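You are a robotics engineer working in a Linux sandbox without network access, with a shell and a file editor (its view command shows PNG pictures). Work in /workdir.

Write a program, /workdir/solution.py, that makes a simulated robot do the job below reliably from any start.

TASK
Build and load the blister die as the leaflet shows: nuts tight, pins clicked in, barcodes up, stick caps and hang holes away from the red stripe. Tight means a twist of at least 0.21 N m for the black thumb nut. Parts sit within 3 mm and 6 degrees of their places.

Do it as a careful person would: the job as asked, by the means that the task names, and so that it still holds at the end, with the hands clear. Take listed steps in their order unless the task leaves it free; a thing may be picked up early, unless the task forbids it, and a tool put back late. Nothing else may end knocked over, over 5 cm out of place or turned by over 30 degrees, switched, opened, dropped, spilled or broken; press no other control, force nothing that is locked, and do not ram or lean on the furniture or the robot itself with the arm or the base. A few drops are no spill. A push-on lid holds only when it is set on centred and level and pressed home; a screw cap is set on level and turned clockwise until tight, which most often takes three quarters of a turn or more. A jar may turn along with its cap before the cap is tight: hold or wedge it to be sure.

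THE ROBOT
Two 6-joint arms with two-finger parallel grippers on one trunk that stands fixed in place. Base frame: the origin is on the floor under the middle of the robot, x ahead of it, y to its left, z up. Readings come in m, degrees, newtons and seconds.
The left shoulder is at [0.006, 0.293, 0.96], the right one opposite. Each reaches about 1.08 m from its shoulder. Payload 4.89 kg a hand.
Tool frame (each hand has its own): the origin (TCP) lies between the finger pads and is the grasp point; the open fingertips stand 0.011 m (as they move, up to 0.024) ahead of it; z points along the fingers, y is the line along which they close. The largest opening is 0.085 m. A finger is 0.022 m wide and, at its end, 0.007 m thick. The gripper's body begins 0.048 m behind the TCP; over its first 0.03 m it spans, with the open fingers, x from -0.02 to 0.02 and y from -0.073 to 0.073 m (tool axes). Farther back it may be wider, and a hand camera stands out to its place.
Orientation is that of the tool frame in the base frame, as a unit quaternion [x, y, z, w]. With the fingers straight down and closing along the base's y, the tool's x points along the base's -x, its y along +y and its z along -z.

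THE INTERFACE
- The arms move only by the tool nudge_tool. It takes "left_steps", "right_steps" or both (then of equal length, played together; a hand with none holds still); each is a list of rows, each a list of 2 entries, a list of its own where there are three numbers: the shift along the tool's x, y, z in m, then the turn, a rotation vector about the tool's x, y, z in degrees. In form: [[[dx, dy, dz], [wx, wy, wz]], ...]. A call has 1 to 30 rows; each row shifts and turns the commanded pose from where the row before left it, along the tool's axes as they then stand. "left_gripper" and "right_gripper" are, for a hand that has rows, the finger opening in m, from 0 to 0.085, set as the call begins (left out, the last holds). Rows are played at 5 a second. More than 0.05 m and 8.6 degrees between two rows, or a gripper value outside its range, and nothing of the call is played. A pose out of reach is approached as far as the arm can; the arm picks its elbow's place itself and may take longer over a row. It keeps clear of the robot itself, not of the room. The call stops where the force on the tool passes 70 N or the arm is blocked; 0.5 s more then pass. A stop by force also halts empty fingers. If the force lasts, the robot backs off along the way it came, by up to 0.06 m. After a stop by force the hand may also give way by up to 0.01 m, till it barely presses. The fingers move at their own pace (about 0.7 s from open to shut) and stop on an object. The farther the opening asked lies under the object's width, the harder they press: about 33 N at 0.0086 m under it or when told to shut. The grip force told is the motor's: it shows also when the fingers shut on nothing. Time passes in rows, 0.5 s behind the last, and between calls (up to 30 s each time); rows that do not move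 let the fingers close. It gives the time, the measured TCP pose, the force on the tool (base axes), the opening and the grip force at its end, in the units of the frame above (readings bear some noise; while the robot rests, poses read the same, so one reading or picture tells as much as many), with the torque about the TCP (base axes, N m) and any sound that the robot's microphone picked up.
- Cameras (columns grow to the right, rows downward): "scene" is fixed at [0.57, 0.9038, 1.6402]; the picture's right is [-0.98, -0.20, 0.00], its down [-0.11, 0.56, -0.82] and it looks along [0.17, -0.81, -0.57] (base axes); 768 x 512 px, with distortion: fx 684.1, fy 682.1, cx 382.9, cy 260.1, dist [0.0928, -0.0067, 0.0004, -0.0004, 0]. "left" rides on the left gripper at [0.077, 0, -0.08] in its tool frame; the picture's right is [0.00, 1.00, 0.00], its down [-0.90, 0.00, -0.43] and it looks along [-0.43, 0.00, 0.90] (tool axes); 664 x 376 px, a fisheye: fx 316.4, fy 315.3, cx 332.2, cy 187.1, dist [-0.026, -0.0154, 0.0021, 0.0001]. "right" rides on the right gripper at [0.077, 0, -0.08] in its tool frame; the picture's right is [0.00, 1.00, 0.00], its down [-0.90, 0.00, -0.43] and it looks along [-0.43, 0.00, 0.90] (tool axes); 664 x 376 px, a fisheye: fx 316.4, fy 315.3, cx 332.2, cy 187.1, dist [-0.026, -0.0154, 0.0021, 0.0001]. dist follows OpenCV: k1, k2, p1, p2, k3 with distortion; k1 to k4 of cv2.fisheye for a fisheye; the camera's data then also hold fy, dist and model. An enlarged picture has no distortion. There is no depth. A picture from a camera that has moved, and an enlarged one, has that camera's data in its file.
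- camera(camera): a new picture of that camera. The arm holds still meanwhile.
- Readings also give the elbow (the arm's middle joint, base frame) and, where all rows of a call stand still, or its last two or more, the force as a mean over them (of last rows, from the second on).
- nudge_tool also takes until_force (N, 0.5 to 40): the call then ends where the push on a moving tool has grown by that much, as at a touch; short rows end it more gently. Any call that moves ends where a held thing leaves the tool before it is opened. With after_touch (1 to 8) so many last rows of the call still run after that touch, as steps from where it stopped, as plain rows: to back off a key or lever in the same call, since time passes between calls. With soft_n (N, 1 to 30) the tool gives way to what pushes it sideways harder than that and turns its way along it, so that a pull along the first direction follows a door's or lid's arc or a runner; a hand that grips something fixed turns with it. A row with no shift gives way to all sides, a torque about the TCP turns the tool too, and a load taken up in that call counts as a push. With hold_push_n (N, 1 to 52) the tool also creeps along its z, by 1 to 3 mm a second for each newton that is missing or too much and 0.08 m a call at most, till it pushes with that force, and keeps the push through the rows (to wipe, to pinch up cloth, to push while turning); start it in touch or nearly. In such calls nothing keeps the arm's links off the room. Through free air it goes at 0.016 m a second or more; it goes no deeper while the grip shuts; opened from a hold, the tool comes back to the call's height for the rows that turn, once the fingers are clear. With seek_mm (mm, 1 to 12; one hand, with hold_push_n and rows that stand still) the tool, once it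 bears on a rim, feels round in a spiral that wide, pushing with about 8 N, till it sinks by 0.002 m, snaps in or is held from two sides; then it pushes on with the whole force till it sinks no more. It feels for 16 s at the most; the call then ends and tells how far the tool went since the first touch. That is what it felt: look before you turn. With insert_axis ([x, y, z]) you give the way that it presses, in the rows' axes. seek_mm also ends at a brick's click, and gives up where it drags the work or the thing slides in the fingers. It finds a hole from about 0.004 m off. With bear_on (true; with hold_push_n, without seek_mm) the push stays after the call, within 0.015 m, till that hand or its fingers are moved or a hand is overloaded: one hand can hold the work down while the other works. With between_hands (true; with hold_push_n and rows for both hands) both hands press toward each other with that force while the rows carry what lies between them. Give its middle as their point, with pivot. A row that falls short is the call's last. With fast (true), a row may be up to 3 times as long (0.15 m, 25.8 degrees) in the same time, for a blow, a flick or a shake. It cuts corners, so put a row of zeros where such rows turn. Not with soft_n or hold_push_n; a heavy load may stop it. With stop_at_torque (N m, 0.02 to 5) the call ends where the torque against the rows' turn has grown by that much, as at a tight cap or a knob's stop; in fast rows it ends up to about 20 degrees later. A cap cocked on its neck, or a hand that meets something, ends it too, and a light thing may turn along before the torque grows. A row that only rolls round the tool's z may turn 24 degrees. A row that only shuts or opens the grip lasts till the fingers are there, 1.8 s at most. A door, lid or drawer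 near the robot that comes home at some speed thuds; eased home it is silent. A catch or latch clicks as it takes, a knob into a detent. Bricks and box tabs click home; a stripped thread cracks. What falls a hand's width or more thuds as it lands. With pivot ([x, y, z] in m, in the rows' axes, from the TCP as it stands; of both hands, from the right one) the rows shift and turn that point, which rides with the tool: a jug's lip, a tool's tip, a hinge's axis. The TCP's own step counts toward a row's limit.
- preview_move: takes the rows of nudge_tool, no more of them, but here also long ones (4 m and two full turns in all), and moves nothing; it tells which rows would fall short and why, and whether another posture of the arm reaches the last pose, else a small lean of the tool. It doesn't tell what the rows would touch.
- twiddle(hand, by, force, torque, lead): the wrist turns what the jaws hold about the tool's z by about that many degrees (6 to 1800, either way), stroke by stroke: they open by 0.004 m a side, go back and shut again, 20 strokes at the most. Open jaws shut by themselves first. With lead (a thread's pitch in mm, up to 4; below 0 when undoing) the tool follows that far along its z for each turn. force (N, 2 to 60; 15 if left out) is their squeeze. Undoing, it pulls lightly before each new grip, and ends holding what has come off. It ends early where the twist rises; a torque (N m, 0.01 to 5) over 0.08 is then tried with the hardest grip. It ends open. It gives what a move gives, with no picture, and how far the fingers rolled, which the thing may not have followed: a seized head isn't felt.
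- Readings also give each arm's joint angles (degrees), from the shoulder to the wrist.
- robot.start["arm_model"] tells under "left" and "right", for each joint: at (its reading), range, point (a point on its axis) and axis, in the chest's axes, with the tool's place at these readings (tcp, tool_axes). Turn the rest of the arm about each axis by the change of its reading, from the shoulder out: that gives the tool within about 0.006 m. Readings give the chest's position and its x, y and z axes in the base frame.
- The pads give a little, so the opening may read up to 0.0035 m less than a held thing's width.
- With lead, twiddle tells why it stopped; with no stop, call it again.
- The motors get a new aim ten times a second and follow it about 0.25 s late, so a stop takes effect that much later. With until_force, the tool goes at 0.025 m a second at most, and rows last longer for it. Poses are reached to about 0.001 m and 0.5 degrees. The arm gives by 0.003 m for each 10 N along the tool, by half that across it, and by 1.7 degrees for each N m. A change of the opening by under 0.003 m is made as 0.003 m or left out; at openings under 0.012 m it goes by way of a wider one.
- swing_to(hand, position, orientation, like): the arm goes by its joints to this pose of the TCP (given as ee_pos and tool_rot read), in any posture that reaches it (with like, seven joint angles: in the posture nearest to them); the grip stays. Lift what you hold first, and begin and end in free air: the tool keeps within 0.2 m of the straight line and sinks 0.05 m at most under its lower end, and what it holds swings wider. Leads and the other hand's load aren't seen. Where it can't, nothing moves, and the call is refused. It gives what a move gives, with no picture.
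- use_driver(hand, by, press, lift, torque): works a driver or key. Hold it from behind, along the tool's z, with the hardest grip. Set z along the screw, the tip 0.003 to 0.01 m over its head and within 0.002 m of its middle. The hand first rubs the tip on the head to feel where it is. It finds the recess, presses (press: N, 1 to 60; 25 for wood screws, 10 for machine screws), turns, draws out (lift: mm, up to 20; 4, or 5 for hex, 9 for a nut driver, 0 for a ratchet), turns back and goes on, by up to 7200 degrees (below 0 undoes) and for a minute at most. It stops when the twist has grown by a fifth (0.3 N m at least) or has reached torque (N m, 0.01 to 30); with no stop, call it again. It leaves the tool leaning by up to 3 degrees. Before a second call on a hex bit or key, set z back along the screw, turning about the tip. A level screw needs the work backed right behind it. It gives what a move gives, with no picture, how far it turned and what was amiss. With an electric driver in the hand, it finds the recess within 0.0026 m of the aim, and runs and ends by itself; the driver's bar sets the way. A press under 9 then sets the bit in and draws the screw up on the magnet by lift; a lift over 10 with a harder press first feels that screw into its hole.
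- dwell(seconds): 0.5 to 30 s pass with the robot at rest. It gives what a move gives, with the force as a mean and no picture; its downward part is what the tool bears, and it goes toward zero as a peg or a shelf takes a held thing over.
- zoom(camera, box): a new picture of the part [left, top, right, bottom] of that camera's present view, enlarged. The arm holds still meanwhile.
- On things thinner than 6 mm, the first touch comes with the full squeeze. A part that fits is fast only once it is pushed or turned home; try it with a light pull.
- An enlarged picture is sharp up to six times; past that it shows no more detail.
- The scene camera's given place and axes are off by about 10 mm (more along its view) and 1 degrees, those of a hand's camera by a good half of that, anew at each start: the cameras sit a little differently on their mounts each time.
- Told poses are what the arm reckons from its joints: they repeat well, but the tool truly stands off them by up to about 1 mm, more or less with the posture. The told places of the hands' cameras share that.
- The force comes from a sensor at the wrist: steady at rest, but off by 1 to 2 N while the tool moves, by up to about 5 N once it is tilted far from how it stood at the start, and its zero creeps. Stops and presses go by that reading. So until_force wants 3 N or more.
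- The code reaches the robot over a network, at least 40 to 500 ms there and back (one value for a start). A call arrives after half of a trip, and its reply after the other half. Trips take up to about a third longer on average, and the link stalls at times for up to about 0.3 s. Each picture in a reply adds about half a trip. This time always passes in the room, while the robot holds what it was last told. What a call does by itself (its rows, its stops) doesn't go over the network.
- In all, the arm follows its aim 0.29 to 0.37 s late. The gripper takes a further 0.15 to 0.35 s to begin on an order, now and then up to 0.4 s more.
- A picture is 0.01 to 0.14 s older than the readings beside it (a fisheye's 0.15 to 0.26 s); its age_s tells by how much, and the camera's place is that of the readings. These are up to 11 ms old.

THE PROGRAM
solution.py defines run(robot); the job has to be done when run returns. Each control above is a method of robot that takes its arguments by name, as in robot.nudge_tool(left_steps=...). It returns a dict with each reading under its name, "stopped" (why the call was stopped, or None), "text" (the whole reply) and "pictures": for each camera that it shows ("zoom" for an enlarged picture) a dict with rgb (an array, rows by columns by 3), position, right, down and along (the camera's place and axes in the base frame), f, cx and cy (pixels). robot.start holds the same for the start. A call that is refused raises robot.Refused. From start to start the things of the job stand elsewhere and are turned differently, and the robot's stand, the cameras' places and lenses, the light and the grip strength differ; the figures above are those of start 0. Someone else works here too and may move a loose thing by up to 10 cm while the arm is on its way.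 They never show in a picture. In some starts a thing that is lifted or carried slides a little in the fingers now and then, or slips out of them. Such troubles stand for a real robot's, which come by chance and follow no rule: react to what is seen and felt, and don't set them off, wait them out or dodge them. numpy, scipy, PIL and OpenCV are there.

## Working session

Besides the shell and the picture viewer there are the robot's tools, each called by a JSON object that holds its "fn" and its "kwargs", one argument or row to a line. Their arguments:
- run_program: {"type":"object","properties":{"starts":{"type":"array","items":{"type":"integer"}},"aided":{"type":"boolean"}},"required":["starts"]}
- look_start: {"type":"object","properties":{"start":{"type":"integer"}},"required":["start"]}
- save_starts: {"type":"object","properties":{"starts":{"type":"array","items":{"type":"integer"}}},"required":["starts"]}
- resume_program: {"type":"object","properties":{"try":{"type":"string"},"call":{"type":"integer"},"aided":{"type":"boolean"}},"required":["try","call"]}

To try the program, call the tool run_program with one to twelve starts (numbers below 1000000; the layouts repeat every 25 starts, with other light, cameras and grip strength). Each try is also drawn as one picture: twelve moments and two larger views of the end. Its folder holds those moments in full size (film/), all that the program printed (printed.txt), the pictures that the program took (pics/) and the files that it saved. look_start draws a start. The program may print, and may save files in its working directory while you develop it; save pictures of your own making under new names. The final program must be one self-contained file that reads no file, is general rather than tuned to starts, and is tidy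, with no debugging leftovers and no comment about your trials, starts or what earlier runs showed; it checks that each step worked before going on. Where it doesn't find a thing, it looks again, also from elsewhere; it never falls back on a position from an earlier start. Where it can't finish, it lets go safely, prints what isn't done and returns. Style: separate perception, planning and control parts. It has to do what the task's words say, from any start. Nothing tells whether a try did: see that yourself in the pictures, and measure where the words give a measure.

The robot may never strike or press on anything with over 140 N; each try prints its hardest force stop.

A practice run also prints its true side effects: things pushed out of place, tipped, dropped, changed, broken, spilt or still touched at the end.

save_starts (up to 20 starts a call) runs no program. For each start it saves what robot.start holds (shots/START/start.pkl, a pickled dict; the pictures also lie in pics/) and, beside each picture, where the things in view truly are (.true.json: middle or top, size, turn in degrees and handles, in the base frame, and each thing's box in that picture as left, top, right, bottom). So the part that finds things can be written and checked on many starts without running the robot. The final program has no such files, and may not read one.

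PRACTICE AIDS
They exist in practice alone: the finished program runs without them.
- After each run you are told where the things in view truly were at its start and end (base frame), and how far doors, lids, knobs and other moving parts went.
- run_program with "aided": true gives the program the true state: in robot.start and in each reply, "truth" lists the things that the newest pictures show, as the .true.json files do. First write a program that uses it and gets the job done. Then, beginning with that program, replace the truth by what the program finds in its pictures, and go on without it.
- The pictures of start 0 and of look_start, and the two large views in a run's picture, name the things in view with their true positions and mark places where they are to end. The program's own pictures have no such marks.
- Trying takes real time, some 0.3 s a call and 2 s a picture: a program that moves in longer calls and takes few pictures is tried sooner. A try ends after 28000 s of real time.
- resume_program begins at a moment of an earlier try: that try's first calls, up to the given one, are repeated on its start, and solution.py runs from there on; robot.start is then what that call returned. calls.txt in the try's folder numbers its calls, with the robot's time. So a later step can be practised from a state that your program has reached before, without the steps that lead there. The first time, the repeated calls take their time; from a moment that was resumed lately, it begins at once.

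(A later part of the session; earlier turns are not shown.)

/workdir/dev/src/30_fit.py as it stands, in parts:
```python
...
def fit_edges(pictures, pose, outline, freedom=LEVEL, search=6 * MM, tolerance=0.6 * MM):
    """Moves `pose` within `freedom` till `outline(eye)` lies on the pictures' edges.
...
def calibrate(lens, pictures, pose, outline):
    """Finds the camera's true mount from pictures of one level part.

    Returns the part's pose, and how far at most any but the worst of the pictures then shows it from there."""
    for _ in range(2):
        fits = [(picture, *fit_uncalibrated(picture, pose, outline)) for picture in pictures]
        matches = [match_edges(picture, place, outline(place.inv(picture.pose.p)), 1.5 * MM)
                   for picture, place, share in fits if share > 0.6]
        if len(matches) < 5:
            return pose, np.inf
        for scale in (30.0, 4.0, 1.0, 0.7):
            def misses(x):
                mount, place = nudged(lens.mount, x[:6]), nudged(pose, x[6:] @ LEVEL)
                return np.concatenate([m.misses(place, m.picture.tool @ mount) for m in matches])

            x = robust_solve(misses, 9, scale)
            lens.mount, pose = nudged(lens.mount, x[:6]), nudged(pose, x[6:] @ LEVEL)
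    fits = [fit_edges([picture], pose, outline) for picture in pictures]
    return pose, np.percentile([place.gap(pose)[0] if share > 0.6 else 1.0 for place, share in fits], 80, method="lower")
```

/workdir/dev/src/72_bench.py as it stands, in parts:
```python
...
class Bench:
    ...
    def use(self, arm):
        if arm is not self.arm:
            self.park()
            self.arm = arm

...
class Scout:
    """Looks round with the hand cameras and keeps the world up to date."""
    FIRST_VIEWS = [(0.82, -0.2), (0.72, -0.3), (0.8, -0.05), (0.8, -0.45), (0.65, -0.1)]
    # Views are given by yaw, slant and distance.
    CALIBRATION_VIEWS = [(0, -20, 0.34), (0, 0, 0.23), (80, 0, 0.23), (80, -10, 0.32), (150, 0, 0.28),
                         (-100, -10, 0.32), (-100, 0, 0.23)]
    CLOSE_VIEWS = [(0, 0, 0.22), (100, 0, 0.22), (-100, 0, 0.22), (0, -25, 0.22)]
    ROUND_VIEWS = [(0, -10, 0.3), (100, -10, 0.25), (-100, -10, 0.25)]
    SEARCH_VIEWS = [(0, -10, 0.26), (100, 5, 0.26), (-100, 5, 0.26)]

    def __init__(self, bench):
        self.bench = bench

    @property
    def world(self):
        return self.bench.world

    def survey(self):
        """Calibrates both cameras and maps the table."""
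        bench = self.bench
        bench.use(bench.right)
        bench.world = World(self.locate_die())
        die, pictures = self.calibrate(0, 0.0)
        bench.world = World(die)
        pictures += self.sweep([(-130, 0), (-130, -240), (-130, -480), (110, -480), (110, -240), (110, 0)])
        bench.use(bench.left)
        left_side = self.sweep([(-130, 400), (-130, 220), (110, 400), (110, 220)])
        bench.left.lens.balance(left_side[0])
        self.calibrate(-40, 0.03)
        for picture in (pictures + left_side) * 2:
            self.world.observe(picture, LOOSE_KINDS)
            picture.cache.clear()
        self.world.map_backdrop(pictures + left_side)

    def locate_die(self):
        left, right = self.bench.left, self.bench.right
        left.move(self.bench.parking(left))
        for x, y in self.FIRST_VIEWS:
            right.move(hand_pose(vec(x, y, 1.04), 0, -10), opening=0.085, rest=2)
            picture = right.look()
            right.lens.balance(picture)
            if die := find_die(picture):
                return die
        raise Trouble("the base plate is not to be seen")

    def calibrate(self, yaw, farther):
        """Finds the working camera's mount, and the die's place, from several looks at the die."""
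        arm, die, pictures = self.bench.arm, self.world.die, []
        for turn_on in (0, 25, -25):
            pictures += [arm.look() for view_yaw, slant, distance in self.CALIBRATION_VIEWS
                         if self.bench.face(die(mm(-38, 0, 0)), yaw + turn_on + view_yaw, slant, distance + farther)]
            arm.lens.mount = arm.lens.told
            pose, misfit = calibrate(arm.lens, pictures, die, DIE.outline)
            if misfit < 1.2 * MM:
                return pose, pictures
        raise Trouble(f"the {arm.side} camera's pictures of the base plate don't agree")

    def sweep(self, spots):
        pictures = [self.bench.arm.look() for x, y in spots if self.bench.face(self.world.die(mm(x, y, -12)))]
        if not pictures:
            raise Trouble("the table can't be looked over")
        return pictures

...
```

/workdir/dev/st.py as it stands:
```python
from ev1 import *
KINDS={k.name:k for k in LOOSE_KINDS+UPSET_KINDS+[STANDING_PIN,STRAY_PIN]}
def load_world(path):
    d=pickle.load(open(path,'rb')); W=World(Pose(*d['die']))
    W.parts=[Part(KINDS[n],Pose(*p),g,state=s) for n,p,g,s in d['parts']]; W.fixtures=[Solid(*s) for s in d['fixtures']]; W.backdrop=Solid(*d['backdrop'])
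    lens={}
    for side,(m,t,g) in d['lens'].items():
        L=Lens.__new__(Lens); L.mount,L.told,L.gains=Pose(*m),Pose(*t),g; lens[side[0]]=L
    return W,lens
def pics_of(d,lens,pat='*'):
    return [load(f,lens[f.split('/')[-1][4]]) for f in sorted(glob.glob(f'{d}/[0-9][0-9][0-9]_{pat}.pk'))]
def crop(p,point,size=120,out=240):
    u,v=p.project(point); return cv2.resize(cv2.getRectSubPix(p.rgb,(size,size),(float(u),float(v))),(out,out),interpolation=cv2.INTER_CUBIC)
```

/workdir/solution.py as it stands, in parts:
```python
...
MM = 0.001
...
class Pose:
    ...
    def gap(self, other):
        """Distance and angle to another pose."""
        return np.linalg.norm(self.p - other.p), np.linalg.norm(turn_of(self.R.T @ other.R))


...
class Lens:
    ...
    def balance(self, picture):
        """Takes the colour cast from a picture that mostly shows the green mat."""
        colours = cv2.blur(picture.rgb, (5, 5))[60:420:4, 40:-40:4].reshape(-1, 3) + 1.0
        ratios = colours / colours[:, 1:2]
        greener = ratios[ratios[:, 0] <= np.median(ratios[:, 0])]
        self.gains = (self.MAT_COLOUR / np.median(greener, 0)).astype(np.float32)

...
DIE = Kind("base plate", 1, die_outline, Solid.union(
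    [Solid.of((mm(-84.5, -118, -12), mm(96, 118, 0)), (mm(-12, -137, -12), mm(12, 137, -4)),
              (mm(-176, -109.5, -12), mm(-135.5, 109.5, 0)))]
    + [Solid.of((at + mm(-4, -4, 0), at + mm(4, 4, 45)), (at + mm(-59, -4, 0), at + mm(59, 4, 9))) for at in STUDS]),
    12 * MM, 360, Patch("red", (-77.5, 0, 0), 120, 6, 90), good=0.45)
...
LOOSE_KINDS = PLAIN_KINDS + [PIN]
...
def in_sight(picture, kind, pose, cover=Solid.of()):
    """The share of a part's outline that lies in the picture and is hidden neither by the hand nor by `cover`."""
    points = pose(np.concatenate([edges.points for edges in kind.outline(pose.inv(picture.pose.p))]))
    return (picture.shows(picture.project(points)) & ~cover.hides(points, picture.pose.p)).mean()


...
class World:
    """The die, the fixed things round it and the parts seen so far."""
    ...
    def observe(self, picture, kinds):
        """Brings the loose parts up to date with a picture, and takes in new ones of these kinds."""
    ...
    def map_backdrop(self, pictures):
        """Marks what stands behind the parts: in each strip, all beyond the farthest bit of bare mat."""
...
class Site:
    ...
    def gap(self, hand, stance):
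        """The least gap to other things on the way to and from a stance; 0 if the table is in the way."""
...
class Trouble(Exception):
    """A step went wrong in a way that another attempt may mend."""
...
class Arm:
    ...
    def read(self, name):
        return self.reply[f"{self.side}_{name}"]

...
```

```bash
cd /workdir/dev; cat src/75_handling.py src/80_job.py
```

```text
# ----------------------------------------------------------------------------
# Control: carrying parts
# ----------------------------------------------------------------------------

class Carrier:
    """Takes parts up, carries them and sets them down."""
    PROBES = [(0, 0), (1.6, 0), (-1.6, 0), (0, 1.6), (0, -1.6), (3.2, 0), (-3.2, 0)]

    def __init__(self, bench, scout):
        self.bench, self.scout = bench, scout

    @property
    def world(self):
        return self.bench.world

    @property
    def arm(self):
        return self.bench.arm

    def fetch(self, kind, *goals):
        """Gets a part into the right hand so that it can be set at one of the goals."""
        reaches, kinds = self.bench.reaches, [kind] + [STRAY_PIN] * (kind is PIN)
        upset = [other for other in UPSET_KINDS if other.family is kind]
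        if not self.world.loose(*kinds, *upset):
            self.scout.search(kind)
        for _ in range(12):
            if self.world.loose(*upset):
                self.turn_over(self.world.loose(*upset)[0])
                continue
            if not self.world.loose(*kinds):
                raise Trouble(f"a {kind.name} has gone missing")
            targets = [Site.seat(reaches[0], self.world, kind, goal) for goal in goals]
            errand = plan_errand(reaches, self.world, self.world.loose(*kinds), targets)
            if errand is None:
                self.scout.confirm(*self.world.loose_round(self.world.loose(*kinds)))
                raise OutOfReach(f"no {kind.name} can be reached")
            if self.take(*errand):
                if errand[1] in targets:
                    return
                self.lay_down().failed.clear()
        raise OutOfReach(f"no {kind.name} could be taken")

    def turn_over(self, part):
        """Gives an upset part a quarter turn toward the way it should lie."""
        kind = part.kind
        places = islice(table_places(self.world, part, kind.righted, room=28 * MM), 60)
        self.fetch(kind, *(pose @ kind.release for pose in places))
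        pose = self.touch_down()
        self.bench.load.part.kind = kind.righted
        self.let_go((pose @ kind.release.inv).levelled, "loose", back=10 * MM).failed.clear()

    def clear_round_die(self):
        """Moves the parts away that the built die would keep the hands from."""
        for _ in range(8):
            errand = plan_rescue(self.bench.reaches, self.world)
            if errand is None:
                return
            if self.take(*errand):
                self.lay_down().failed.clear()

    def line_up(self, part, target):
        """Hovers over a part and looks again till the plan to take it to `target` holds; None if it no longer does."""
        for looks in range(5):
            transfer = plan_transfer(Site.source(target.reach, self.world, part), target, part.failed)
            if transfer is None:
                return None
            above = transfer.pick.tool.raised(HOVER)
            distance, angle = above.gap(self.arm.aim)
            if looks and distance < 15 * MM and angle < 25:
                return transfer.pick
            if not self.bench.try_travel(above, transfer.pick.grip.width + PLAY, [transfer.pick.tool]):
                part.failed.append(transfer.pick.grip)
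                return None
            if not self.scout.inspect(part):
                return None
        return None

    def take(self, part, target):
        """Takes a part in a grip that gets it to `target`; returns False if it has to be planned anew."""
        self.bench.use(self.bench.right if target.reach is self.bench.right.reach else self.bench.left)
        stance = self.line_up(part, target)
        if stance is None:
            return False
        arm, tool, grip, seen = self.arm, stance.tool, stance.grip, part.pose
        arm.move(tool.raised(HOVER - 10 * MM), opening=grip.width + PLAY)
        arm.settle(tool.raised(LAST_LOOK), 0.5 * MM)
        if not self.scout.inspect(part):
            return False
        if part.pose.gap(seen)[0] > 2.5 * MM or part.pose.gap(seen)[1] > 10:
            arm.rise(HOVER - LAST_LOOK)
            return False
        part.failed.append(grip)
        self.shut_on(part, stance)
        place = stance.pose.p + part.pose.p - seen.p + UP * (arm.pose.p[2] - tool.p[2]) * grip.grounded
        held = replace(grip.tool.inv, p=arm.pose.inv(place) * vec(1, 0, 1) + grip.tool.inv.p * vec(0, 1, 0))
        origin = stance.pose.shifted(stance.exit * vec(1, 1, 0))
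        self.bench.load, part.state = Load(part, grip, held, origin, target), "held"
        if stance.exit.any():
            arm.move(arm.aim.raised(stance.exit[2]), arm.aim.shifted(stance.exit), speed=0.03)
        arm.rise(HOVER)
        self.check_load()
        return True

    def shut_on(self, part, stance):
        arm, grip = self.arm, stance.grip
        arm.feel_down(stance.tool.raised(-1.5 * MM * grip.grounded), 5.0)
        if arm.pose.p[2] > stance.tool.p[2] + 2.5 * MM:
            raise Trouble(f"the fingers met something beside a {part.kind.name}")
        arm.set_fingers(grip.shut)
        if not arm.holds() or grip.exact and abs(arm.opening - grip.width) > max(4 * MM, grip.width / 7):
            arm.set_fingers(grip.width + PLAY)
            self.scout.miss(part)
            raise Trouble(f"the fingers didn't shut on a {part.kind.name} as they should")

    def check_load(self):
        if not self.arm.holds():
            raise Trouble(f"a {self.bench.load.part.kind.name} has slipped out of the fingers")

    def gauge_load(self):
        """Looks how the load sits in the fingers. A lying pin is too small for that, and is felt into its hole."""
        load, kind = self.bench.load, self.bench.load.part.kind
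        if load.grip.exact and kind is not PIN:
            picture = self.bench.close_look(kind, self.arm.aim @ load.held)
            squeeze = self.arm.opening / load.grip.width if kind is BLISTER else 1.0
            load.held = picture.tool.inv @ fit_load(picture, kind, picture.tool @ load.held, squeeze)

    def carry(self, height):
        """Brings the load to `height` over its target; returns its pose there and the tool's."""
        load = self.bench.load
        for stance in islice(load.target.stances(load.grip), 5):
            if self.bench.try_travel(stance.tool.raised(height + 15 * MM), beyond=[stance.tool]):
                self.check_load()
                self.gauge_load()
                tool = stance.pose @ load.held.inv
                self.arm.settle(tool.raised(height))
                self.check_load()
                return stance.pose, tool
        raise Trouble(f"there is no clear way for a {load.part.kind.name}")

    def find_hole(self, tool, entry, inside):
        """Lowers a pin from `entry` above a pose, and a little beside it, till it gets within `inside` of it."""
        across = tool.R[:, 1]
        ahead = cross(across, UP)
        for x, y in self.PROBES:
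            aim = tool.shifted((x * ahead + y * across) * MM)
            if x or y:
                self.arm.move(self.arm.aim.at_height(tool.p[2] + entry), speed=0.05)
                self.arm.settle(aim.raised(entry))
            height = self.arm.feel_down(aim, 4.0, speed=0.015)
            self.check_load()
            if height < inside:
                return True
        return False

    def let_go(self, pose, state, back=0.0):
        """Opens the fingers, notes the part at `pose`, draws back so far and rises to the hover above it."""
        load = self.bench.load
        self.arm.set_fingers(load.grip.width + PLAY)
        load.part.pose, load.part.state, self.bench.load = pose, state, None
        if back:
            self.arm.move(self.arm.aim.backed(back), speed=0.02)
        self.arm.rise(HOVER)
        return load.part

    def touch_down(self):
        """Brings the load to its target and lowers it till it stands there; returns its pose."""
        load = self.bench.load
        pose, tool = self.carry(25 * MM)
        if load.target.kind is STANDING_PIN:
            self.find_hole(tool, 11 * MM, 5 * MM)
        elif self.arm.feel_down(tool, 4.0) > 9 * MM:
            raise Trouble(f"something lies where a {load.part.kind.name} is to be laid down")
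        return pose

    def lay_down(self):
        """Sets the load down at its target as a loose part."""
        pose, load = self.touch_down(), self.bench.load
        load.part.kind = load.target.kind
        return self.let_go(pose.levelled, "loose")

    def recover(self):
        """After trouble: puts back what the hand still holds, or frees the hand and looks for what it has lost."""
        arm, load = self.arm, self.bench.load
        arm.play([], rest=2)
        if load and arm.holds():
            arm.rise(max(0.0, min(HOVER, TABLE + 0.13 - arm.aim.p[2])))
            aimed_at = load.target.pose.p
            load.target = Site(arm.reach, self.world, load.part.kind, load.origin, load.part)
            self.lay_down()
            if self.bench.face(aimed_at):
                self.world.observe(arm.look(), PLAIN_KINDS)
            return
        if arm.pressing:
            arm.set_fingers(arm.opening + PLAY)
        self.bench.load = None
        if load:
            load.part.pose = arm.pose @ load.held
            self.scout.miss(load.part)
        elif self.world:
            arm.rise(max(0.0, min(HOVER, TABLE + 0.13 - arm.aim.p[2])))
            self.world.observe(arm.look(), PLAIN_KINDS)

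    def free_hand(self):
        """Leaves the hand empty, if need be by setting its load down on whatever lies below."""
        with suppress(Trouble):
            self.recover()
        if load := self.bench.load:
            self.arm.feel_down(self.arm.aim.at_height(TABLE), 4.0)
            self.let_go(self.arm.pose @ load.held, "loose")


# ----------------------------------------------------------------------------
# The job
# ----------------------------------------------------------------------------

class Job:
    """The leaflet's steps. The pins lie flat, so each is first stood in the rack and then taken from above."""
    ATTEMPTS = 8
    TIGHT, LEAD = 0.24, 1.25 * MM
    GIVE = mm(0.25, 0.25, 0.6)  # how far the arm's aim is moved for each newton that is to change

    def __init__(self, robot):
        self.bench = Bench(robot)
        self.scout = Scout(self.bench)
        self.carrier = Carrier(self.bench, self.scout)
        self.arm = self.bench.right

    @property
    def world(self):
        return self.bench.world

    def seat(self, place, height):
        return self.world.die @ Pose.level(*(place + UP * height * MM))

    def steps(self):
        """Each step's name, its method and its place on the die."""
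        groups = [("riser bar", self.set_riser, STUDS), ("nest board", self.set_board, [mm(0, 0, 0)]),
                  ("thumb nut", self.screw_on_nut, STUDS), ("guide pin", self.click_in_pin, PIN_HOLES),
                  ("blister", self.load_blister, NESTS), ("glue stick", self.load_stick, NESTS),
                  ("card", self.load_card, NESTS)]
        return [(f"{name} {n} of {len(places)}", method, place)
                for name, method, places in groups for n, place in enumerate(places, 1)]

    def work(self):
        """Does the steps in their order till one fails; returns the names of those that aren't done."""
        steps = self.steps()
        if self.persist(self.scout.survey):
            for wanted in range(1, PIN.count + 1):
                if not self.persist(self.rack_pins, wanted):
                    break
            self.persist(self.carrier.clear_round_die)
            while steps and self.persist(*steps[0][1:]):
                steps.pop(0)
        return [name for name, _, _ in steps]

    def persist(self, action, *arguments):
        """Repeats an action till it has worked; returns whether it has. Either way the hand ends empty."""
        for attempt in range(self.ATTEMPTS):
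            try:
                if attempt:
                    self.carrier.recover()
                action(*arguments)
                return True
            except OutOfReach as trouble:
                print("Giving up:", trouble)
                break
            except Trouble as trouble:
                print("Trying again:", trouble)
        with suppress(Trouble):
            self.carrier.free_hand()
        return False

    def seated(self, kind, seat):
        """The part that is at a seat already, from an earlier attempt or because it has slipped in; or None."""
        self.bench.use(self.arm)
        for part in self.world.parts:
            if part.kind is kind and np.linalg.norm((part.pose.p - seat.p)[:2]) < 3 * MM and part.state == "home":
                return part
        part = Part(kind, seat, state="home")
        if kind.family in self.world.lost and self.world.missing(kind) > 0 and self.scout.sits(part):
            self.world.parts.append(part)
            return part
        return None

    def rack_pins(self, wanted):
        """Stands pins in the rack till so many stand there or in the board, and none lies astray."""
        while sum(part.kind is STANDING_PIN for part in self.world.parts) < wanted or self.world.loose(STRAY_PIN):
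            if self.world.loose(PIN, STRAY_PIN):
                self.rack_pin()
            else:
                self.scout.search(PIN)

    def rack_pin(self):
        taken = Solid.union(part.solid for part in self.world.loose(STANDING_PIN))
        holes = [hole for hole in self.world.die(RACK_HOLES) if taken.distance(hole) > 5 * MM]
        self.carrier.fetch(PIN, *(Pose(hole + UP * 3.5 * MM, UPRIGHT.R) for hole in holes))
        pose, tool = self.carrier.carry(7 * MM)
        if not self.carrier.find_hole(tool, 7 * MM, 2 * MM):
            raise Trouble("a guide pin doesn't find its hole in the rack")
        self.bench.load.part.kind = STANDING_PIN
        pin = self.carrier.let_go(Pose.level(*pose.raised(-3.5 * MM).p), "loose")
        pin.failed.clear()
        self.scout.confirm(pin)

    def thread_on(self, kind, seat, entry):
        """Lowers a part over the studs."""
        self.carrier.fetch(kind, seat)
        _, tool = self.carrier.carry(entry + 3 * MM)
        for _ in range(3):
            height = self.arm.feel_down(tool.raised(-2 * MM), 8.0)
            self.carrier.check_load()
            if height < 5 * MM:
                return self.carrier.let_go(seat, "home")
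            self.arm.seek(10.0, 4 * MM)
        raise Trouble(f"a {kind.name} doesn't go over the studs")

    def set_riser(self, stud):
        seat = self.seat(stud, 24)
        self.scout.confirm(self.seated(RISER, seat) or self.thread_on(RISER, seat, 45 * MM))

    def set_board(self, middle):
        seat = self.seat(middle, 34)
        self.scout.confirm(self.seated(BOARD, seat) or self.thread_on(BOARD, seat, 21 * MM))

    def screw_on_nut(self, stud):
        start, seat = self.seat(stud, 57.6), self.seat(stud, 50)
        self.tighten(self.seated(NUT, start) or self.start_nut(start), seat)

    def start_nut(self, start):
        """Sets a nut on the top of its stud."""
        self.carrier.fetch(NUT, start.raised(3.4 * MM))
        _, tool = self.carrier.carry(3 * MM)
        if self.arm.feel_down(tool.raised(-6 * MM), 5.0) > 4.5 * MM:
            self.arm.seek(6.0, 3 * MM)
        self.carrier.check_load()
        return self.carrier.let_go(start, "home")

    def tighten(self, nut, seat):
        """Runs a nut down in long, light strokes, then draws it up in small steps with a hard grip."""
        arm, light, hard = self.arm, 25 * MM, 16 * MM
        grip = pinch(mm(0, 0, -8), 4.5 * MM, 28 * MM, 0, 0)
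        self.bench.travel((nut.pose @ grip).raised(HOVER), 28 * MM + PLAY)
        arm.settle((nut.pose @ grip).raised(17 * MM))
        if arm.feel_down(nut.pose @ grip, 5.0) > 5 * MM:
            raise Trouble("the fingers don't get round a thumb nut")
        for stroke in range(16):
            self.regrip(nut, light, 150)
            sink = min(self.LEAD * 300 / 360, arm.aim.p[2] - (seat @ grip).p[2])
            resists = arm.roll(300, sink, stop_at_torque=0.08)
            nut.pose = nut.pose.at_height(arm.aim.p[2] - grip.p[2])
            if (resists or stroke > 11) and self.draw_up(self.regrip(nut, hard, 100)):
                break
        else:
            raise Trouble("a thumb nut doesn't get tight")
        arm.set_fingers(28 * MM + PLAY)
        nut.pose = seat
        arm.rise(HOVER)

    def regrip(self, nut, shut, roll):
        """Opens, turns the wrist back to this roll and shuts again; returns the twist read with open fingers."""
        self.arm.set_fingers(28 * MM + PLAY)
        self.arm.roll(self.arm.reach.solve(self.arm.aim)[1] - roll, rest=4)
        idle = self.arm.twist
        self.arm.set_fingers(shut)
        if not self.arm.pressing or self.arm.opening < 25.5 * MM:
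            self.arm.set_fingers(28 * MM + PLAY)
            self.scout.miss(nut)
            raise Trouble("a thumb nut isn't on its stud")
        return idle

    def draw_up(self, idle):
        """Turns on in small steps till the readings add up to a twist well over that of a tight nut."""
        excess = 0.0
        for _ in range(40):
            self.arm.roll(3.0, rest=1)
            excess += max(0.0, self.arm.twist - idle - self.TIGHT)
            if excess > 0.2:
                return True
        return False

    def click_in_pin(self, hole):
        seat = self.seat(hole, 34)
        self.arm.sounds.clear()
        pin = self.seated(STANDING_PIN, seat) or self.start_pin(seat)
        if not self.arm.heard("snap"):
            self.press_home(pin)
        self.scout.confirm(pin)

    def start_pin(self, seat):
        """Sets a pin in its hole in the board, and works it in as far as the grip can."""
        self.rack_pins(1 + sum(part.kind is STANDING_PIN and part.state == "home" for part in self.world.parts))
        self.carrier.fetch(STANDING_PIN, seat)
        _, tool = self.carrier.carry(10.5 * MM)
        if not self.carrier.find_hole(tool, 10.5 * MM, 7.2 * MM):
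            raise Trouble("a guide pin doesn't find its hole in the board")
        self.work_in(seat, tool, 20.0)
        return self.carrier.let_go(seat, "home")

    def press_home(self, pin):
        """Presses on a pin's tip with the shut fingers. One that jams is noted as loose, to be set in anew."""
        arm, stance = self.arm, Site.source(self.arm.reach, self.world, pin, grips=PRESSES).first_stance()
        if stance is None:
            raise OutOfReach("a guide pin can't be pressed")
        tool = stance.tool
        self.bench.travel(tool.raised(30 * MM), 0.0)
        arm.settle(tool.raised(9 * MM))
        touch = arm.feel_down(tool.raised(-4 * MM), 4.0, speed=0.012) - 4 * MM
        height = self.work_in(pin.pose, tool, 45.0)
        arm.move(arm.aim.at_height(tool.p[2] + 20 * MM), speed=0.05)
        arm.move(tool.raised(HOVER), opening=30 * MM, speed=0.1, rest=2)
        if not arm.heard("snap") and abs(touch) > 1.2 * MM:
            self.scout.confirm(pin)
            pin.pose, pin.state = pin.pose.raised(max(0.0, height)), "loose"
            raise Trouble("a guide pin doesn't click in")

    def work_in(self, seat, tool, hardest):
        """Pushes a pin harder and harder till it clicks; returns how far above `tool` the hand ends.

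        Twisting to and fro takes most of the friction off the push. The arm bends sideways as it pushes, which
        would cock the pin, so its aim follows the side force."""
        arm, grip = self.arm, Pose.level(*seat.p).inv @ tool
        place = (arm.aim @ grip.inv).p
        for push, angle in zip(np.linspace(10.0, hardest, 12), cycle((20, -20))):
            if arm.heard("snap") or arm.pose.p[2] < tool.p[2] - 2.5 * MM:
                break
            place = place + np.clip((arm.force - arm.idle - UP * push) * self.GIVE, -6 * MM, 6 * MM)
            arm.play(arm.rows(arm.aim, [Pose.level(*place, angle) @ grip], 0.1), rest=2)
        arm.move(arm.pose, rest=1)
        return arm.pose.p[2] - tool.p[2]

    def lay_in(self, kind, seat, clear, drop):
        """Lowers a light part from `clear` above its seat and lets it go from `drop` above it."""
        self.carrier.fetch(kind, seat.raised(drop))
        _, tool = self.carrier.carry(clear - drop)
        if self.arm.feel_down(tool, 3.0) > 3 * MM:
            raise Trouble(f"a {kind.name} doesn't go into its nest")
        return self.carrier.let_go(seat, "home")

    def load_blister(self, nest):
        seat = self.seat(nest, 35)
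        self.scout.confirm(self.seated(BLISTER, seat) or self.lay_in(BLISTER, seat, 34 * MM, 7 * MM))

    def load_stick(self, nest):
        seat = self.seat(nest, 16.5)
        self.scout.confirm(self.seated(STICK, seat) or self.lay_in(STICK, seat, 40 * MM, 24 * MM))

    def load_card(self, nest):
        seat = self.seat(nest, 35.8)
        self.scout.confirm(self.seated(CARD, seat) or self.lay_in(CARD, seat, 22 * MM, 6 * MM))


def run(robot):
    job = Job(robot)
    undone = job.work()
    if job.world:
        job.persist(job.bench.park)
    print("Not done: " + ", ".join(undone) if undone else "Done: the die is built and loaded.")
```

```bash
cd /workdir/dev; cat t22.py; ls /workdir; ls /workdir/runs 2>/dev/null | tail -15; cat bad.sh; cat build.sh; ls exp
```

```text
from st import *
import sys,os,time
def fmt(P): return f'{(P.p*1000).round(1)} {turn_of(P.R).round(2)}'
for d in sorted(glob.glob('/workdir/runs/'+sys.argv[1])):
    if not os.path.exists(d+'/survey.st'): continue
    W,lens=load_world(d+'/survey.st'); L=lens['r']; L.mount=L.told; t=time.time()
    fs=sorted(glob.glob(d+'/[0-9][0-9][0-9]_*.pk')); nr=[f.split('/')[-1][4] for f in fs].index('l')
    pics=[load(f,L) for f in fs[:nr]]
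    k=next(i for i,p in enumerate(pics) if find_die(p)); die=find_die(pics[k]); cal=pics[k+1:k+8]
    P,m=calibrate(L,cal,die,DIE.outline); out=f'{d[-8:]} old {W.die.yaw:5.2f} k{k} new {(P.p[:2]*1000).round(1)} {P.yaw:5.2f} m={m*1000:.2f}'
    wide=[p for p in pics[-6:] if in_sight(p,DIE,P)>0.5]
    Q,m=calibrate(L,cal+wide,P,DIE.outline); out+=f' | +{len(wide)} {(Q.p[:2]*1000).round(1)} {Q.yaw:5.2f} m={m*1000:.2f}'
    L=lens['l']; L.mount=L.told; lp=[load(f,L) for f in fs[nr:nr+11] if '_l_' in f]
    Q,m=calibrate(L,lp[4:],P,DIE.outline); print(out,f'| L {len(lp)-4} {(Q.p[:2]*1000).round(1)} {Q.yaw:5.2f} m={m*1000:.2f} {time.time()-t:.0f}s',flush=True)
__pycache__
dev
out
pics
runs
shots
solution.py
start0
027_start63
028_start63
029_start63
030_start1
030_start7
031_start105
031_start108
031_start110
031_start111
031_start114
031_start118
031_start120
031_start121
031_start122
031_start124
#!/bin/bash
# prints the steps with trouble
for d in "$@"; do echo == $d; cut -c1-${W:-150} /workdir/runs/$d/log.txt | grep -v "regrip" | awk '/^=/{ if (bad) printf "%s", buf $0 "\n"; buf=""; bad=0; next} {buf=buf $0 "\n"} /Trying|Giving|preview|search|forget|slid|trouble/{bad=1} END{if (bad) printf "%s", buf}' | sed 's/; the commanded pose.*//' | grep -v "${X:-NOTHING}" | head -${N:-40}; done
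#!/bin/bash
# usage: build.sh [experiment file]
cd /workdir/dev
cat src/*.py > /workdir/dev/lib.py
cp lib.py /workdir/solution.py
if [ -n "$1" ]; then for f in "$@"; do cat $f >> /workdir/solution.py; done; fi
python3 -m py_compile /workdir/solution.py && echo built $(wc -l < /workdir/solution.py) lines
calib0.py
data1.py
dbg.py
grip1.py
log.py
m1.py
m2.py
m3.py
m4.py
m5.py
p1.py
p2.py
p3.py
p4.py
r1.py
sq.py
survey.py
sv.py
```

```bash
cd /workdir/dev; python3 - <<'E'
import re
p='src/72_bench.py'; s=open(p).read()
old=s[s.index('    def survey(self):'):s.index('    def locate_die(self):')]
new='''    def survey(self):
        """Calibrates both cameras and maps the table. The die's turn shows best once far views are added."""
        bench = self.bench
        bench.use(bench.right)
        bench.world = World(self.locate_die())
        die, close = self.calibrate(0, 0.0)
        bench.world = World(die)
        right_side = self.sweep([(-130, 0), (-130, -240), (-130, -480), (110, -480), (110, -240), (110, 0)])
        far = [picture for picture in right_side if in_sight(picture, DIE, die) > 0.5]
        die, misfit = calibrate(bench.right.lens, close + far, die, DIE.outline)
        if misfit > self.MISFIT:
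            raise Trouble("the near and the far pictures of the base plate don't agree")
        bench.world = World(die)
        bench.use(bench.left)
        left_side = self.sweep([(-130, 400), (-130, 220), (110, 400), (110, 220)])
        bench.left.lens.balance(left_side[0])
        self.calibrate(-40, 0.03)
        pictures = close + right_side + left_side
        for picture in pictures * 2:
            self.world.observe(picture, LOOSE_KINDS)
            picture.cache.clear()
        self.world.map_backdrop(pictures)

'''
s=s.replace(old,new)
s=s.replace('''    SEARCH_VIEWS = [(0, -10, 0.26), (100, 5, 0.26), (-100, 5, 0.26)]
''','''    SEARCH_VIEWS = [(0, -10, 0.26), (100, 5, 0.26), (-100, 5, 0.26)]
    MISFIT = 1.2 * MM           # how far the pictures of a calibrated camera may disagree about the die's place
''')
s=s.replace("if misfit < 1.2 * MM:","if misfit < self.MISFIT:")
open(p,'w').write(s)
p='src/30_fit.py'; s=open(p).read()
s=s.replace('''    fits = [fit_edges([picture], pose, outline) for picture in pictures]
    return pose, np.percentile([place.gap(pose)[0] if share > 0.6 else 1.0 for place, share in fits], 80, method="lower")
''','''    fits = [fit_edges([picture], pose, outline) for picture in pictures]
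    gaps = sorted(place.gap(pose)[0] if share > 0.6 else np.inf for place, share in fits)
    return pose, gaps[int(0.8 * (len(gaps) - 1))]
''')
s=s.replace('''    Returns the part's pose, and how far at most any but the worst of the pictures then shows it from there."""''','''    Returns the part's pose, and how far at most four in five of the pictures then show it from there."""''')
open(p,'w').write(s)
E
./build.sh; awk 'length>120' /workdir/solution.py; time python3 t22.py '031_*'
```

```text
built 2320 lines
start105 old -0.00 k0 new [ 805.4 -250.2] -0.00 m=0.14 | +3 [ 805.4 -250.2] -0.01 m=0.19 | L 7 [ 805.3 -249.9]  0.16 m=0.10 7s
start108 old -0.01 k0 new [ 806.1 -199. ] -0.02 m=0.18 | +3 [ 806.1 -199. ]  0.05 m=0.28 | L 7 [ 806.2 -199.7] -0.27 m=0.21 9s
start110 old -0.20 k0 new [ 805.5 -301.1] -0.21 m=0.37 | +3 [ 805.4 -301. ] -0.04 m=0.53 | L 7 [ 805.2 -300.8]  0.19 m=0.29 10s
start111 old  0.24 k0 new [ 805.9 -249.6]  0.23 m=0.19 | +3 [ 805.9 -249.7]  0.08 m=0.17 | L 7 [ 806.5 -249.7]  0.25 m=0.15 10s
start114 old -0.12 k0 new [ 804.7 -249.5] -0.14 m=0.31 | +3 [ 804.7 -249.4] -0.01 m=0.32 | L 7 [ 805.4 -248.6]  0.18 m=0.11 11s
start118 old  0.15 k0 new [ 904.9 -200.8]  0.14 m=0.23 | +3 [ 904.9 -200.9] -0.06 m=0.35 | L 7 [ 905.3 -200.9] -0.11 m=0.28 10s
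start120 old -2.03 k0 new [ 805.8 -250.8]  0.30 m=0.15 | +3 [ 805.7 -250.9] -0.01 m=0.24 | L 7 [ 805.8 -250. ]  0.19 m=0.11 16s
start121 old  0.11 k0 new [ 856.7 -200.4]  0.13 m=0.22 | +3 [ 856.7 -200.5] -0.02 m=0.31 | L 7 [ 855.3 -200.5]  0.24 m=0.28 7s
start122 old  0.12 k0 new [ 854.7 -200.5]  0.14 m=0.14 | +3 [ 854.7 -200.6] -0.08 m=0.27 | L 7 [ 854.8 -198.5]  0.06 m=0.23 9s
start124 old  0.03 k0 new [ 806.3 -250.7]  0.05 m=0.16 | +3 [ 806.2 -250.7]  0.01 m=0.22 | L 7 [ 805.5 -251. ]  0.22 m=0.14 10s
real	1m40.013s
user	1m38.852s
sys	0m0.601s
```

```bash
cd /workdir/dev; N=70 W=150 ./bad.sh 031_start122 031_start110 031_start111
```

```text
== 031_start122
  seen 29 guide pin [-0.3  0.6  0. ] -0.2 (1.00 1.00)
  seen 30 guide pin [0. 0. 0.] 0.0 (0.00 1.00)
  forget guide pin loose [-217.  -69.   -6.] pic 30
  examine [-187.    4.   -8.] pic 31
  pin_at [-185.    6.   -6.] [-0.03 -1.    0.05] guide pin
  scan guide pin True pic 35 166.0
  take: plan anew 166.0 35
  seen 36 guide pin [0.9 0.8 0. ] -2.6 (0.88 1.00)
  seen 37 guide pin [-0.4  0.1  0. ] -0.1 (0.91 1.00)
take guide pin right t=180.1 pic=37 at [-98.  -2.  -6.] yaw -62 lean 0 w 25.6 cost 4.9+0.5 
  feel t=182.3 d=[0.  0.  0.5] r=[ 0.1 -0.1  0.2] w=31.9 g=0.1 F=[0.1 0.1 2. ]
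  shut w=11.5 g=39.8
lay down at [-150. -200.   -6.]
  feel t=196.0 d=[ 0.5 -0.4  0.2] r=[ 0.2 -0.1 -0.3] w=11.5 g=39.5 F=[0.3 0.  0.6]
  seen 38 guide pin [0.2 0.7 0. ] -1.2 (0.99 1.00)
  seen 39 guide pin [-0.2 -0.3  0. ] 0.2 (0.96 1.00)
take guide pin right t=214.3 pic=39 at [-185.   14.   -6.] yaw -93 lean 0 w 27.2 cost 4.2+1.0 
  feel t=217.2 d=[ 0.1 -0.2  1.1] r=[-0.   0.5 -0.1] w=31.9 g=0.2 F=[0.3 0.  0.6]
  shut w=27.2 g=39.4
lay down at [-150.  175.   -6.]
  feel t=229.9 d=[-0.  -0.3 -0.2] r=[0.3 0.3 0.5] w=27.2 g=39.9 F=[ 0.4 -0.3  1.3]
  seen 40 guide pin [-0.3 -3.7  0. ] 1.8 (0.99 1.00)
  seen 41 guide pin [-0.4 -0.1  0. ] -0.0 (0.93 1.00)
take guide pin right t=243.4 pic=41 at [-154.  176.   -6.] yaw -88 lean 20 w 11.8 cost 0.2+0.4 
  feel t=245.6 d=[ 0.4 -0.1  1. ] r=[-0.1 -0.3 -0.2] w=17.6 g=0.2 F=[ 0.2 -0.6  3.9]
  shut w=12.0 g=39.8
  feel t=259.1 d=[-0.7 -0.9  0.4] r=[0.1 0.3 0.3] w=12.0 g=39.7 F=[ 1.2 -2.4 -1.6]
  seen 42 standing guide pin [-0.7  1.3  0. ] 0.0 (0.88 0.45)
= rack_pins True 263.0 pic 42
  seen 43 guide pin [ 3.5 -0.5  0. ] 18.3 (0.27 1.00)
  forget guide pin loose [-150. -200.   -6.] pic 43
  examine [-156. -203.   -8.] pic 44
  pin_at [-155. -202.   -6.] [ 0.01 -1.    0.01] guide pin
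  scan guide pin True pic 48 289.7
  take: plan anew 289.7 48
  seen 49 guide pin [ 0.9 -1.   0. ] -0.7 (1.00 1.00)
  seen 50 guide pin [-0.2  0.   0. ] 0.0 (1.00 1.00)
take guide pin right t=301.5 pic=50 at [-187.  438.   -6.] yaw -54 lean 20 w 11.8 cost 0.2+0.5 
  feel t=303.6 d=[0.3 0.3 0.7] r=[-0.2  0.   0.1] w=17.9 g=0.1 F=[ 0.2 -0.6  3.3]
  shut w=12.0 g=39.5
  feel t=318.3 d=[-0.7  0.4 -0.1] r=[0.  0.4 0.2] w=12.0 g=39.7 F=[ 1.3 -2.7 -1.7]
  seen 51 standing guide pin [-1.5  1.3  0. ] 0.0 (0.93 0.37)
= rack_pins True 322.2 pic 51
  seen 59 guide pin [-0.9  0.5  0. ] -0.3 (1.00 1.00)
  seen 60 guide pin [0.5 0.5 0. ] -0.7 (0.94 1.00)
take guide pin right t=397.6 pic=60 at [184. 115.  -6.] yaw 157 lean 28 w 22.3 cost 5.7+0.8 
  feel t=399.7 d=[0.  0.3 0.5] r=[0.  0.3 0.3] w=28.3 g=0.1 F=[ 0.7 -1.2  2.6]
  shut w=12.0 g=40.1
lay down at [-150.  175.   -6.]
  feel t=414.0 d=[-0.1  0.  -0.2] r=[-0.3  0.2  0.4] w=12.0 g=39.6 F=[ 1.7 -0.7  2.2]
  seen 61 guide pin [ 2.8 -2.2  0. ] 32.8 (0.39 1.00)
  forget guide pin loose [-150.  175.   -6.] pic 61
  examine [-163.  169.   -8.] pic 62
  pin_at [-159.  173.   -5.] [-0.7  -0.72  0.02] guide pin
  scan guide pin True pic 66 441.7
  take: plan anew 441.7 66
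  seen 67 guide pin [-0.   0.2  0. ] 0.4 (0.99 1.00)
  seen 68 guide pin [-0.2  0.   0. ] -0.0 (0.98 1.00)
take guide pin right t=452.7 pic=68 at [-153.  179.   -6.] yaw -134 lean 16 w 11.8 cost 0.0+0.1 
  feel t=454.8 d=[-0.2 -1.   1.1] r=[ 0.3  0.1 -0.1] w=17.9 g=0.1 F=[ 0.3 -1.2  2. ]
  shut w=11.5 g=39.8
  feel t=469.6 d=[-0.1  0.2  0.5] r=[ 0.1  0.  -0.3] w=11.5 g=39.8 F=[ 2. -3. -1.]
  seen 69 standing guide pin [-0.8  0.7  0. ] 0.0 (1.00 0.21)
  seen 70 standing guide pin [0. 0. 0.] 0.0 (0.95 1.00)
= rack_pins True 479.7 pic 70
  seen 112 standing guide pin [-0.8  1.3  0. ] 0.0 (0.95 1.00)
  seen 113 standing guide pin [-0.2 -0.2  0. ] 0.0 (1.00 1.00)
take standing guide pin right t=1139.7 pic=113 at [-157.  -17.    0.] yaw 0 lean 0 w 11.8 cost 0.0+1.0 
  feel t=1141.6 d=[-0.3  0.   0. ] r=[ 0.1 -0.1 -0.1] w=17.1 g=0.1 F=[-0.1 -0.9  0.3]
  shut w=12.0 g=40.2
== 031_start110
  seen 39 guide pin [0. 0. 0.] 0.0 (0.00 1.00)
  forget guide pin loose [-125.  225.   -6.] pic 39
  examine [-115.  229.   -8.] pic 40
  pin_at [-115.  229.   -5.] [ 0.53  0.85 -0.04] guide pin
  scan guide pin True pic 44 309.1
  take: plan anew 309.1 44
  seen 45 guide pin [-0.5  0.   0. ] 0.2 (0.96 1.00)
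  seen 46 guide pin [-0.1  0.1  0. ] 0.3 (0.98 1.00)
take guide pin right t=321.3 pic=46 at [-120.  221.   -6.] yaw 58 lean 20 w 11.8 cost 0.2+0.8 
  feel t=323.8 d=[0.  0.5 1.3] r=[ 0.4 -0.2  0.4] w=17.2 g=0.0 F=[-0.2  0.2  0.7]
  shut w=11.7 g=42.1
  feel t=340.6 d=[-0.4  0.3  0.1] r=[-0.4 -0.1 -0. ] w=11.7 g=41.6 F=[-1.1  1.9  0.1]
  seen 47 standing guide pin [-0.4  0.3  0. ] 0.0 (0.94 0.92)
= rack_pins True 344.7 pic 47
  seen 56 card [ 0.1 -0.1  0. ] 0.0 (1.00 1.00)
  seen 57 card [-0.2  0.2  0. ] 0.0 (1.00 1.00)
take card right t=473.5 pic=57 at [  39. -217.    7.] yaw 16 lean 0 w 58.0 cost 1.0+0.2 
  feel t=475.7 d=[ 0.1  0.1 -0.8] r=[ 0.1  0.  -0.3] w=64.5 g=0.0 F=[ 0.4 -0.4  0.5]
  shut w=58.1 g=7.4
lay down at [  73. -208.    7.]
  feel t=489.3 d=[-0.1 -0.   0. ] r=[-0.2  0.  -0.1] w=58.1 g=7.4 F=[ 0.5 -0.1  1.9]
  seen 59 guide pin [0.5 0.2 0. ] -2.6 (0.96 0.70)
  seen 60 guide pin [-0.   0.1  0. ] 0.5 (0.98 0.66)
take guide pin right t=506.6 pic=60 at [ -17. -203.   -6.] yaw -4 lean 0 w 25.6 cost 4.2+0.9 
  feel t=508.8 d=[-0.2  0.8  0.9] r=[-0.2 -0.  -0. ] w=31.2 g=0.1 F=[ 0.3 -0.3  0.6]
  shut w=11.7 g=42.1
lay down at [-150. -250.   -6.]
  feel t=525.4 d=[-0.1 -0.1  0.4] r=[ 0.2 -0.4  0.2] w=11.7 g=41.3 F=[-0.5 -0.2  2.9]
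  seen 61 guide pin [3.6 1.5 0. ] -12.4 (0.28 1.00)
  forget guide pin loose [-150. -250.   -6.] pic 61
  examine [-155. -256.   -8.] pic 62
  pin_at [-154. -254.   -5.] [-0.5   0.86 -0.  ] guide pin
  scan guide pin True pic 66 553.7
  take: plan anew 553.7 66
  seen 67 guide pin [-0.1 -0.1  0. ] 0.4 (1.00 1.00)
  seen 68 guide pin [-0.   0.3  0. ] -0.5 (0.98 0.85)
take guide pin right t=564.0 pic=68 at [-149. -261.   -6.] yaw 120 lean 20 w 11.8 cost 0.2+0.2 
  feel t=566.5 d=[ 0.5 -0.4  1.2] r=[0.3 0.1 0.3] w=18.0 g=0.0 F=[-0.8  1.1  0.8]
  shut w=11.7 g=41.9
  feel t=581.9 d=[-0.3  0.1  0.1] r=[-0.1  0.5 -0. ] w=11.7 g=41.8 F=[-0.5  1.7 -0.1]
  seen 69 standing guide pin [-0.4  0.1  0. ] 0.0 (0.90 0.81)
= rack_pins True 586.4 pic 69
  seen 100 standing guide pin [0.1 0.3 0. ] 0.0 (0.95 1.00)
  seen 101 standing guide pin [ 0.1 -0.3  0. ] 0.0 (1.00 1.00)
take standing guide pin right t=1114.0 pic=101 at [-155.   54.    0.] yaw 0 lean 0 w 11.8 cost 0.0+1.0 
  feel t=1116.2 d=[-0.3  0.1  0.1] r=[ 0.2  0.2 -0.2] w=17.2 g=0.2 F=[ 0.3 -0.3  0.4]
  shut w=12.1 g=42.3
  feel t=1128.7 d=[-0.1 -0.2  8.7] r=[ 0.3 -0.3 -0.1] w=11.7 g=41.5 F=[-1.  -0.5 -0.2]
  feel t=1135.6 d=[0.6 0.1 8.9] r=[-0.2  0.  -0.1] w=11.7 g=42.2 F=[-0.2 -0.4  0.4]
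  feel t=1142.4 d=[-0.5  0.3  8.8] r=[-0.1 -0.1 -0.1] w=11.7 g=41.7 F=[-0.2 -0.5  0.5]
  feel t=1149.4 d=[-0.1 -1.1  7.9] r=[-0.4 -0.1  0. ] w=11.7 g=41.9 F=[-0.5 -0.7  0. ]
  feel t=1156.4 d=[-0.1 -0.5  8.8] r=[0.  0.2 0. ] w=11.7 g=41.6 F=[-0.2 -0.1  0.7]
  feel t=1163.3 d=[0.4 0.3 8.7] r=[-0.3 -0.2 -0.5] w=11.7 g=41.8 F=[ 0.2 -0.4  0.6]
  feel t=1170.1 d=[ 0.3 -0.3  8.7] r=[0.  0.2 0. ] w=11.7 g=42.0 F=[-0.4  0.3  1. ]
Trying again: a guide pin doesn't find its hole in the board
recover right [-48. -71.  70.] load True
lay down at [-155.   54.    0.]
  feel t=1184.2 d=[-0.8  0.5  0.7] r=[ 0.1  0.1 -0. ] w=11.7 g=42.0 F=[-0.9 -0.4  2.6]
  seen 105 standing guide pin [-0.5  0.   0. ] 0.0 (0.97 1.00)
  seen 106 standing guide pin [-0.3 -0.2  0. ] 0.0 (0.98 1.00)
take standing guide pin right t=1197.7 pic=106 at [-156.   90.    0.] yaw 0 lean 0 w 11.8 cost 0.0+1.0 
  feel t=1199.9 d=[-0.1  0.5  0.4] r=[-0.1  0.1 -0.1] w=17.6 g=0.0 F=[ 0.  -0.3  0.4]
  shut w=12.1 g=41.5
  feel t=1213.3 d=[0.  0.2 6.8] r=[-0.1  0.2  0.3] w=12.1 g=41.5 F=[-0.2 -0.4  0. ]
    [1228.0] w=11.7 g=42.4 ['heard: snap']
  push held 6.0[-3 -0 10] 4.2[-1 -0 7] 3.7[1 0 10] 2.7[-2 2 12] 2.2[-2 -2 12] 0.2[0 0 12] -1.7[-0 0 12] -1.7[-0 -0 1] -1.7 True
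  seen 108 standing guide pin [ 0.1 -0.1  0. ] -0.0 (1.00 1.00)
= click_in_pin True 1233.3 pic 108
== 031_start111
  seen 34 guide pin [17.9 -2.2  0. ] 174.5 (0.20 1.00)
  forget guide pin loose [-175. -200.   -6.] pic 34
  examine [-178. -195.   -8.] pic 35
  pin_at [-179. -198.   -6.] [0.61 0.8  0.01] guide pin
  scan guide pin True pic 39 238.2
  take: plan anew 238.2 39
  seen 40 guide pin [-0.4 -0.9  0. ] 0.9 (0.99 1.00)
  seen 41 guide pin [-0.1  0.2  0. ] -0.3 (1.00 1.00)
take guide pin right t=249.1 pic=41 at [-68. 156.  -6.] yaw -92 lean 20 w 11.8 cost 0.2+0.4 
  feel t=251.4 d=[-0.  -0.3  1.5] r=[ 0.4 -0.1  0. ] w=17.5 g=0.5 F=[ 0.3 -0.4  1.2]
  shut w=11.9 g=48.5
  feel t=265.0 d=[0.1 1.  0.2] r=[-0.1 -0.  -0. ] w=11.9 g=48.9 F=[-1.3  3.9 -0.7]
  seen 42 standing guide pin [-0.2  0.5  0. ] 0.0 (0.97 1.00)
= rack_pins True 268.9 pic 42
  seen 46 guide pin [0.5 0.9 0. ] 0.4 (0.86 1.00)
  seen 47 guide pin [-0.4 -0.2  0. ] 0.0 (0.93 1.00)
take guide pin right t=318.6 pic=47 at [-227.  382.   -6.] yaw 10 lean 20 w 11.8 cost 0.2+0.9 
  feel t=321.0 d=[ 0.3 -0.7  1.8] r=[-0.4 -0.1 -0.1] w=17.5 g=0.0 F=[ 0.8 -0.2  1.9]
  shut w=11.6 g=48.8
    [330.0] w=0.0 g=39.4 ['stopped in row 21 (right hand): the held thing left the tool
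  move trouble the right arm was stopped in row 21 (right hand): the held thing left the tool
Trying again: the right arm was stopped in row 21 (right hand): the held thing left the tool
recover right [-145.   72.   40.] load False
  forget guide pin held [-155.   54.   24.] pic 47
  examine [-151.   54.   -8.] pic 48
  pin_at [-155.   54.    4.] [ 0.01 -0.01 -1.  ] standing guide pin
  scan guide pin True pic 52 354.5
= rack_pins True 354.5 pic 52
  seen 87 standing guide pin [-0.3  0.2  0. ] 0.0 (0.97 1.00)
  seen 88 standing guide pin [0.1 0.1 0. ] 0.0 (1.00 1.00)
take standing guide pin right t=909.0 pic=88 at [-156.  -54.    0.] yaw 0 lean 0 w 11.8 cost 0.0+1.0 
  feel t=911.1 d=[ 0.1 -0.2  0.2] r=[-0.1  0.  -0.3] w=17.5 g=0.0 F=[0.9 0.  2.1]
  shut w=11.6 g=48.5
  feel t=923.5 d=[-0.6 -0.3  8.2] r=[-0.1 -0.   0.1] w=11.6 g=48.5 F=[ 1.2 -0.2  1.1]
  feel t=930.1 d=[0.1 0.2 7.9] r=[ 0.3  0.2 -0.5] w=11.6 g=48.6 F=[ 0.9 -0.9  1.8]
  feel t=933.4 d=[-0.1 -0.1  7.3] r=[-0.1 -0.   0.1] w=11.6 g=48.2 F=[ 1.6 -0.9  1.1]
  feel t=936.8 d=[-0.2 -0.2  7.9] r=[-0.1 -0.   0.1] w=11.6 g=48.6 F=[ 0.9 -0.5  2.1]
  feel t=941.2 d=[-0.5  1.1  7.2] r=[0.1 0.1 0.1] w=11.6 g=49.0 F=[0.7 1.9 0.5]
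  feel t=947.8 d=[-0.4  0.1  7.8] r=[-0.1 -0.   0.1] w=11.6 g=49.6 F=[ 1.3 -0.5  1.4]
  feel t=954.5 d=[0.3 0.2 7.9] r=[-0.1 -0.   0.1] w=11.6 g=48.6 F=[ 1.1 -1.1  1.1]
Trying again: a guide pin doesn't find its hole in the board
recover right [42.  0. 70.] load True
lay down at [-156.  -54.    0.]
  feel t=968.3 d=[-0.2  0.7 -0.3] r=[ 0.  -0.2 -0.2] w=11.6 g=48.6 F=[ 0.2 -1.3  1.7]
  seen 92 standing guide pin [ 0.1 -0.2  0. ] 0.0 (0.97 1.00)
  seen 93 standing guide pin [0.3 0.  0. ] 0.0 (1.00 1.00)
take standing guide pin right t=982.0 pic=93 at [-155.   54.    0.] yaw 0 lean 0 w 11.8 cost 0.0+1.0 
  feel t=984.0 d=[ 0.2 -0.1 -0.2] r=[-0.   0.1  0.1] w=18.2 g=0.1 F=[ 1.  -0.3  0.8]
  shut w=11.9 g=48.9
  feel t=996.9 d=[-0.2 -0.   5.8] r=[-0.3 -0.2  0.2] w=11.9 g=49.2 F=[1.2 0.  0.2]
    [1002.8] w=11.9 g=48.2 ['heard: snap']
  push held 4.7[-2 -1 8] 3.1[-1 -4 9] 1.2[-0 2 9] 1.1[0 -1 0] 1.1 True
  seen 95 standing guide pin [ 0.1 -0.4  0. ] 0.0 (1.00 1.00)
= click_in_pin True 1008.4 pic 95
  seen 112 blister [-0.3 -0.2  0. ] 0.0 (1.00 1.00)
  seen 113 blister [-0.   0.2  0. ] -0.0 (1.00 1.00)
take blister right t=1165.2 pic=113 at [-140. -265.   19.] yaw 15 lean 0 w 50.0 cost 0.0+0.2 
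  feel t=1167.3 d=[-0.   0.3 -0.5] r=[-0.1  0.1  0.4] w=56.1 g=0.1 F=[-0.1 -0.5  1.2]
  shut w=45.2 g=4.1
    [1170.2] w=43.9 g=0.1 ['stopped in row 1 (right hand): the held thing left the tool
Trying again: a blister has slipped out of the fingers
recover right [-140. -264.   48.] load False
  forget blister held [-140. -264.   34.] pic 113
  add blister [-143. -263.   19.] 18 pic 114
  scan blister True pic 114 1178.6
  seen 115 blister [-0.1 -0.3  0. ] 0.0 (1.00 1.00)
  seen 116 blister [0.3 0.5 0. ] 0.0 (1.00 1.00)
take blister right t=1184.3 pic=116 at [-142. -263.   19.] yaw 18 lean 0 w 50.0 cost 0.0+0.2 
  feel t=1186.2 d=[0.3 0.1 0.4] r=[-0.1 -0.   0.1] w=56.1 g=0.1 F=[ 0.2 -1.   1.6]
  shut w=45.2 g=3.8
```

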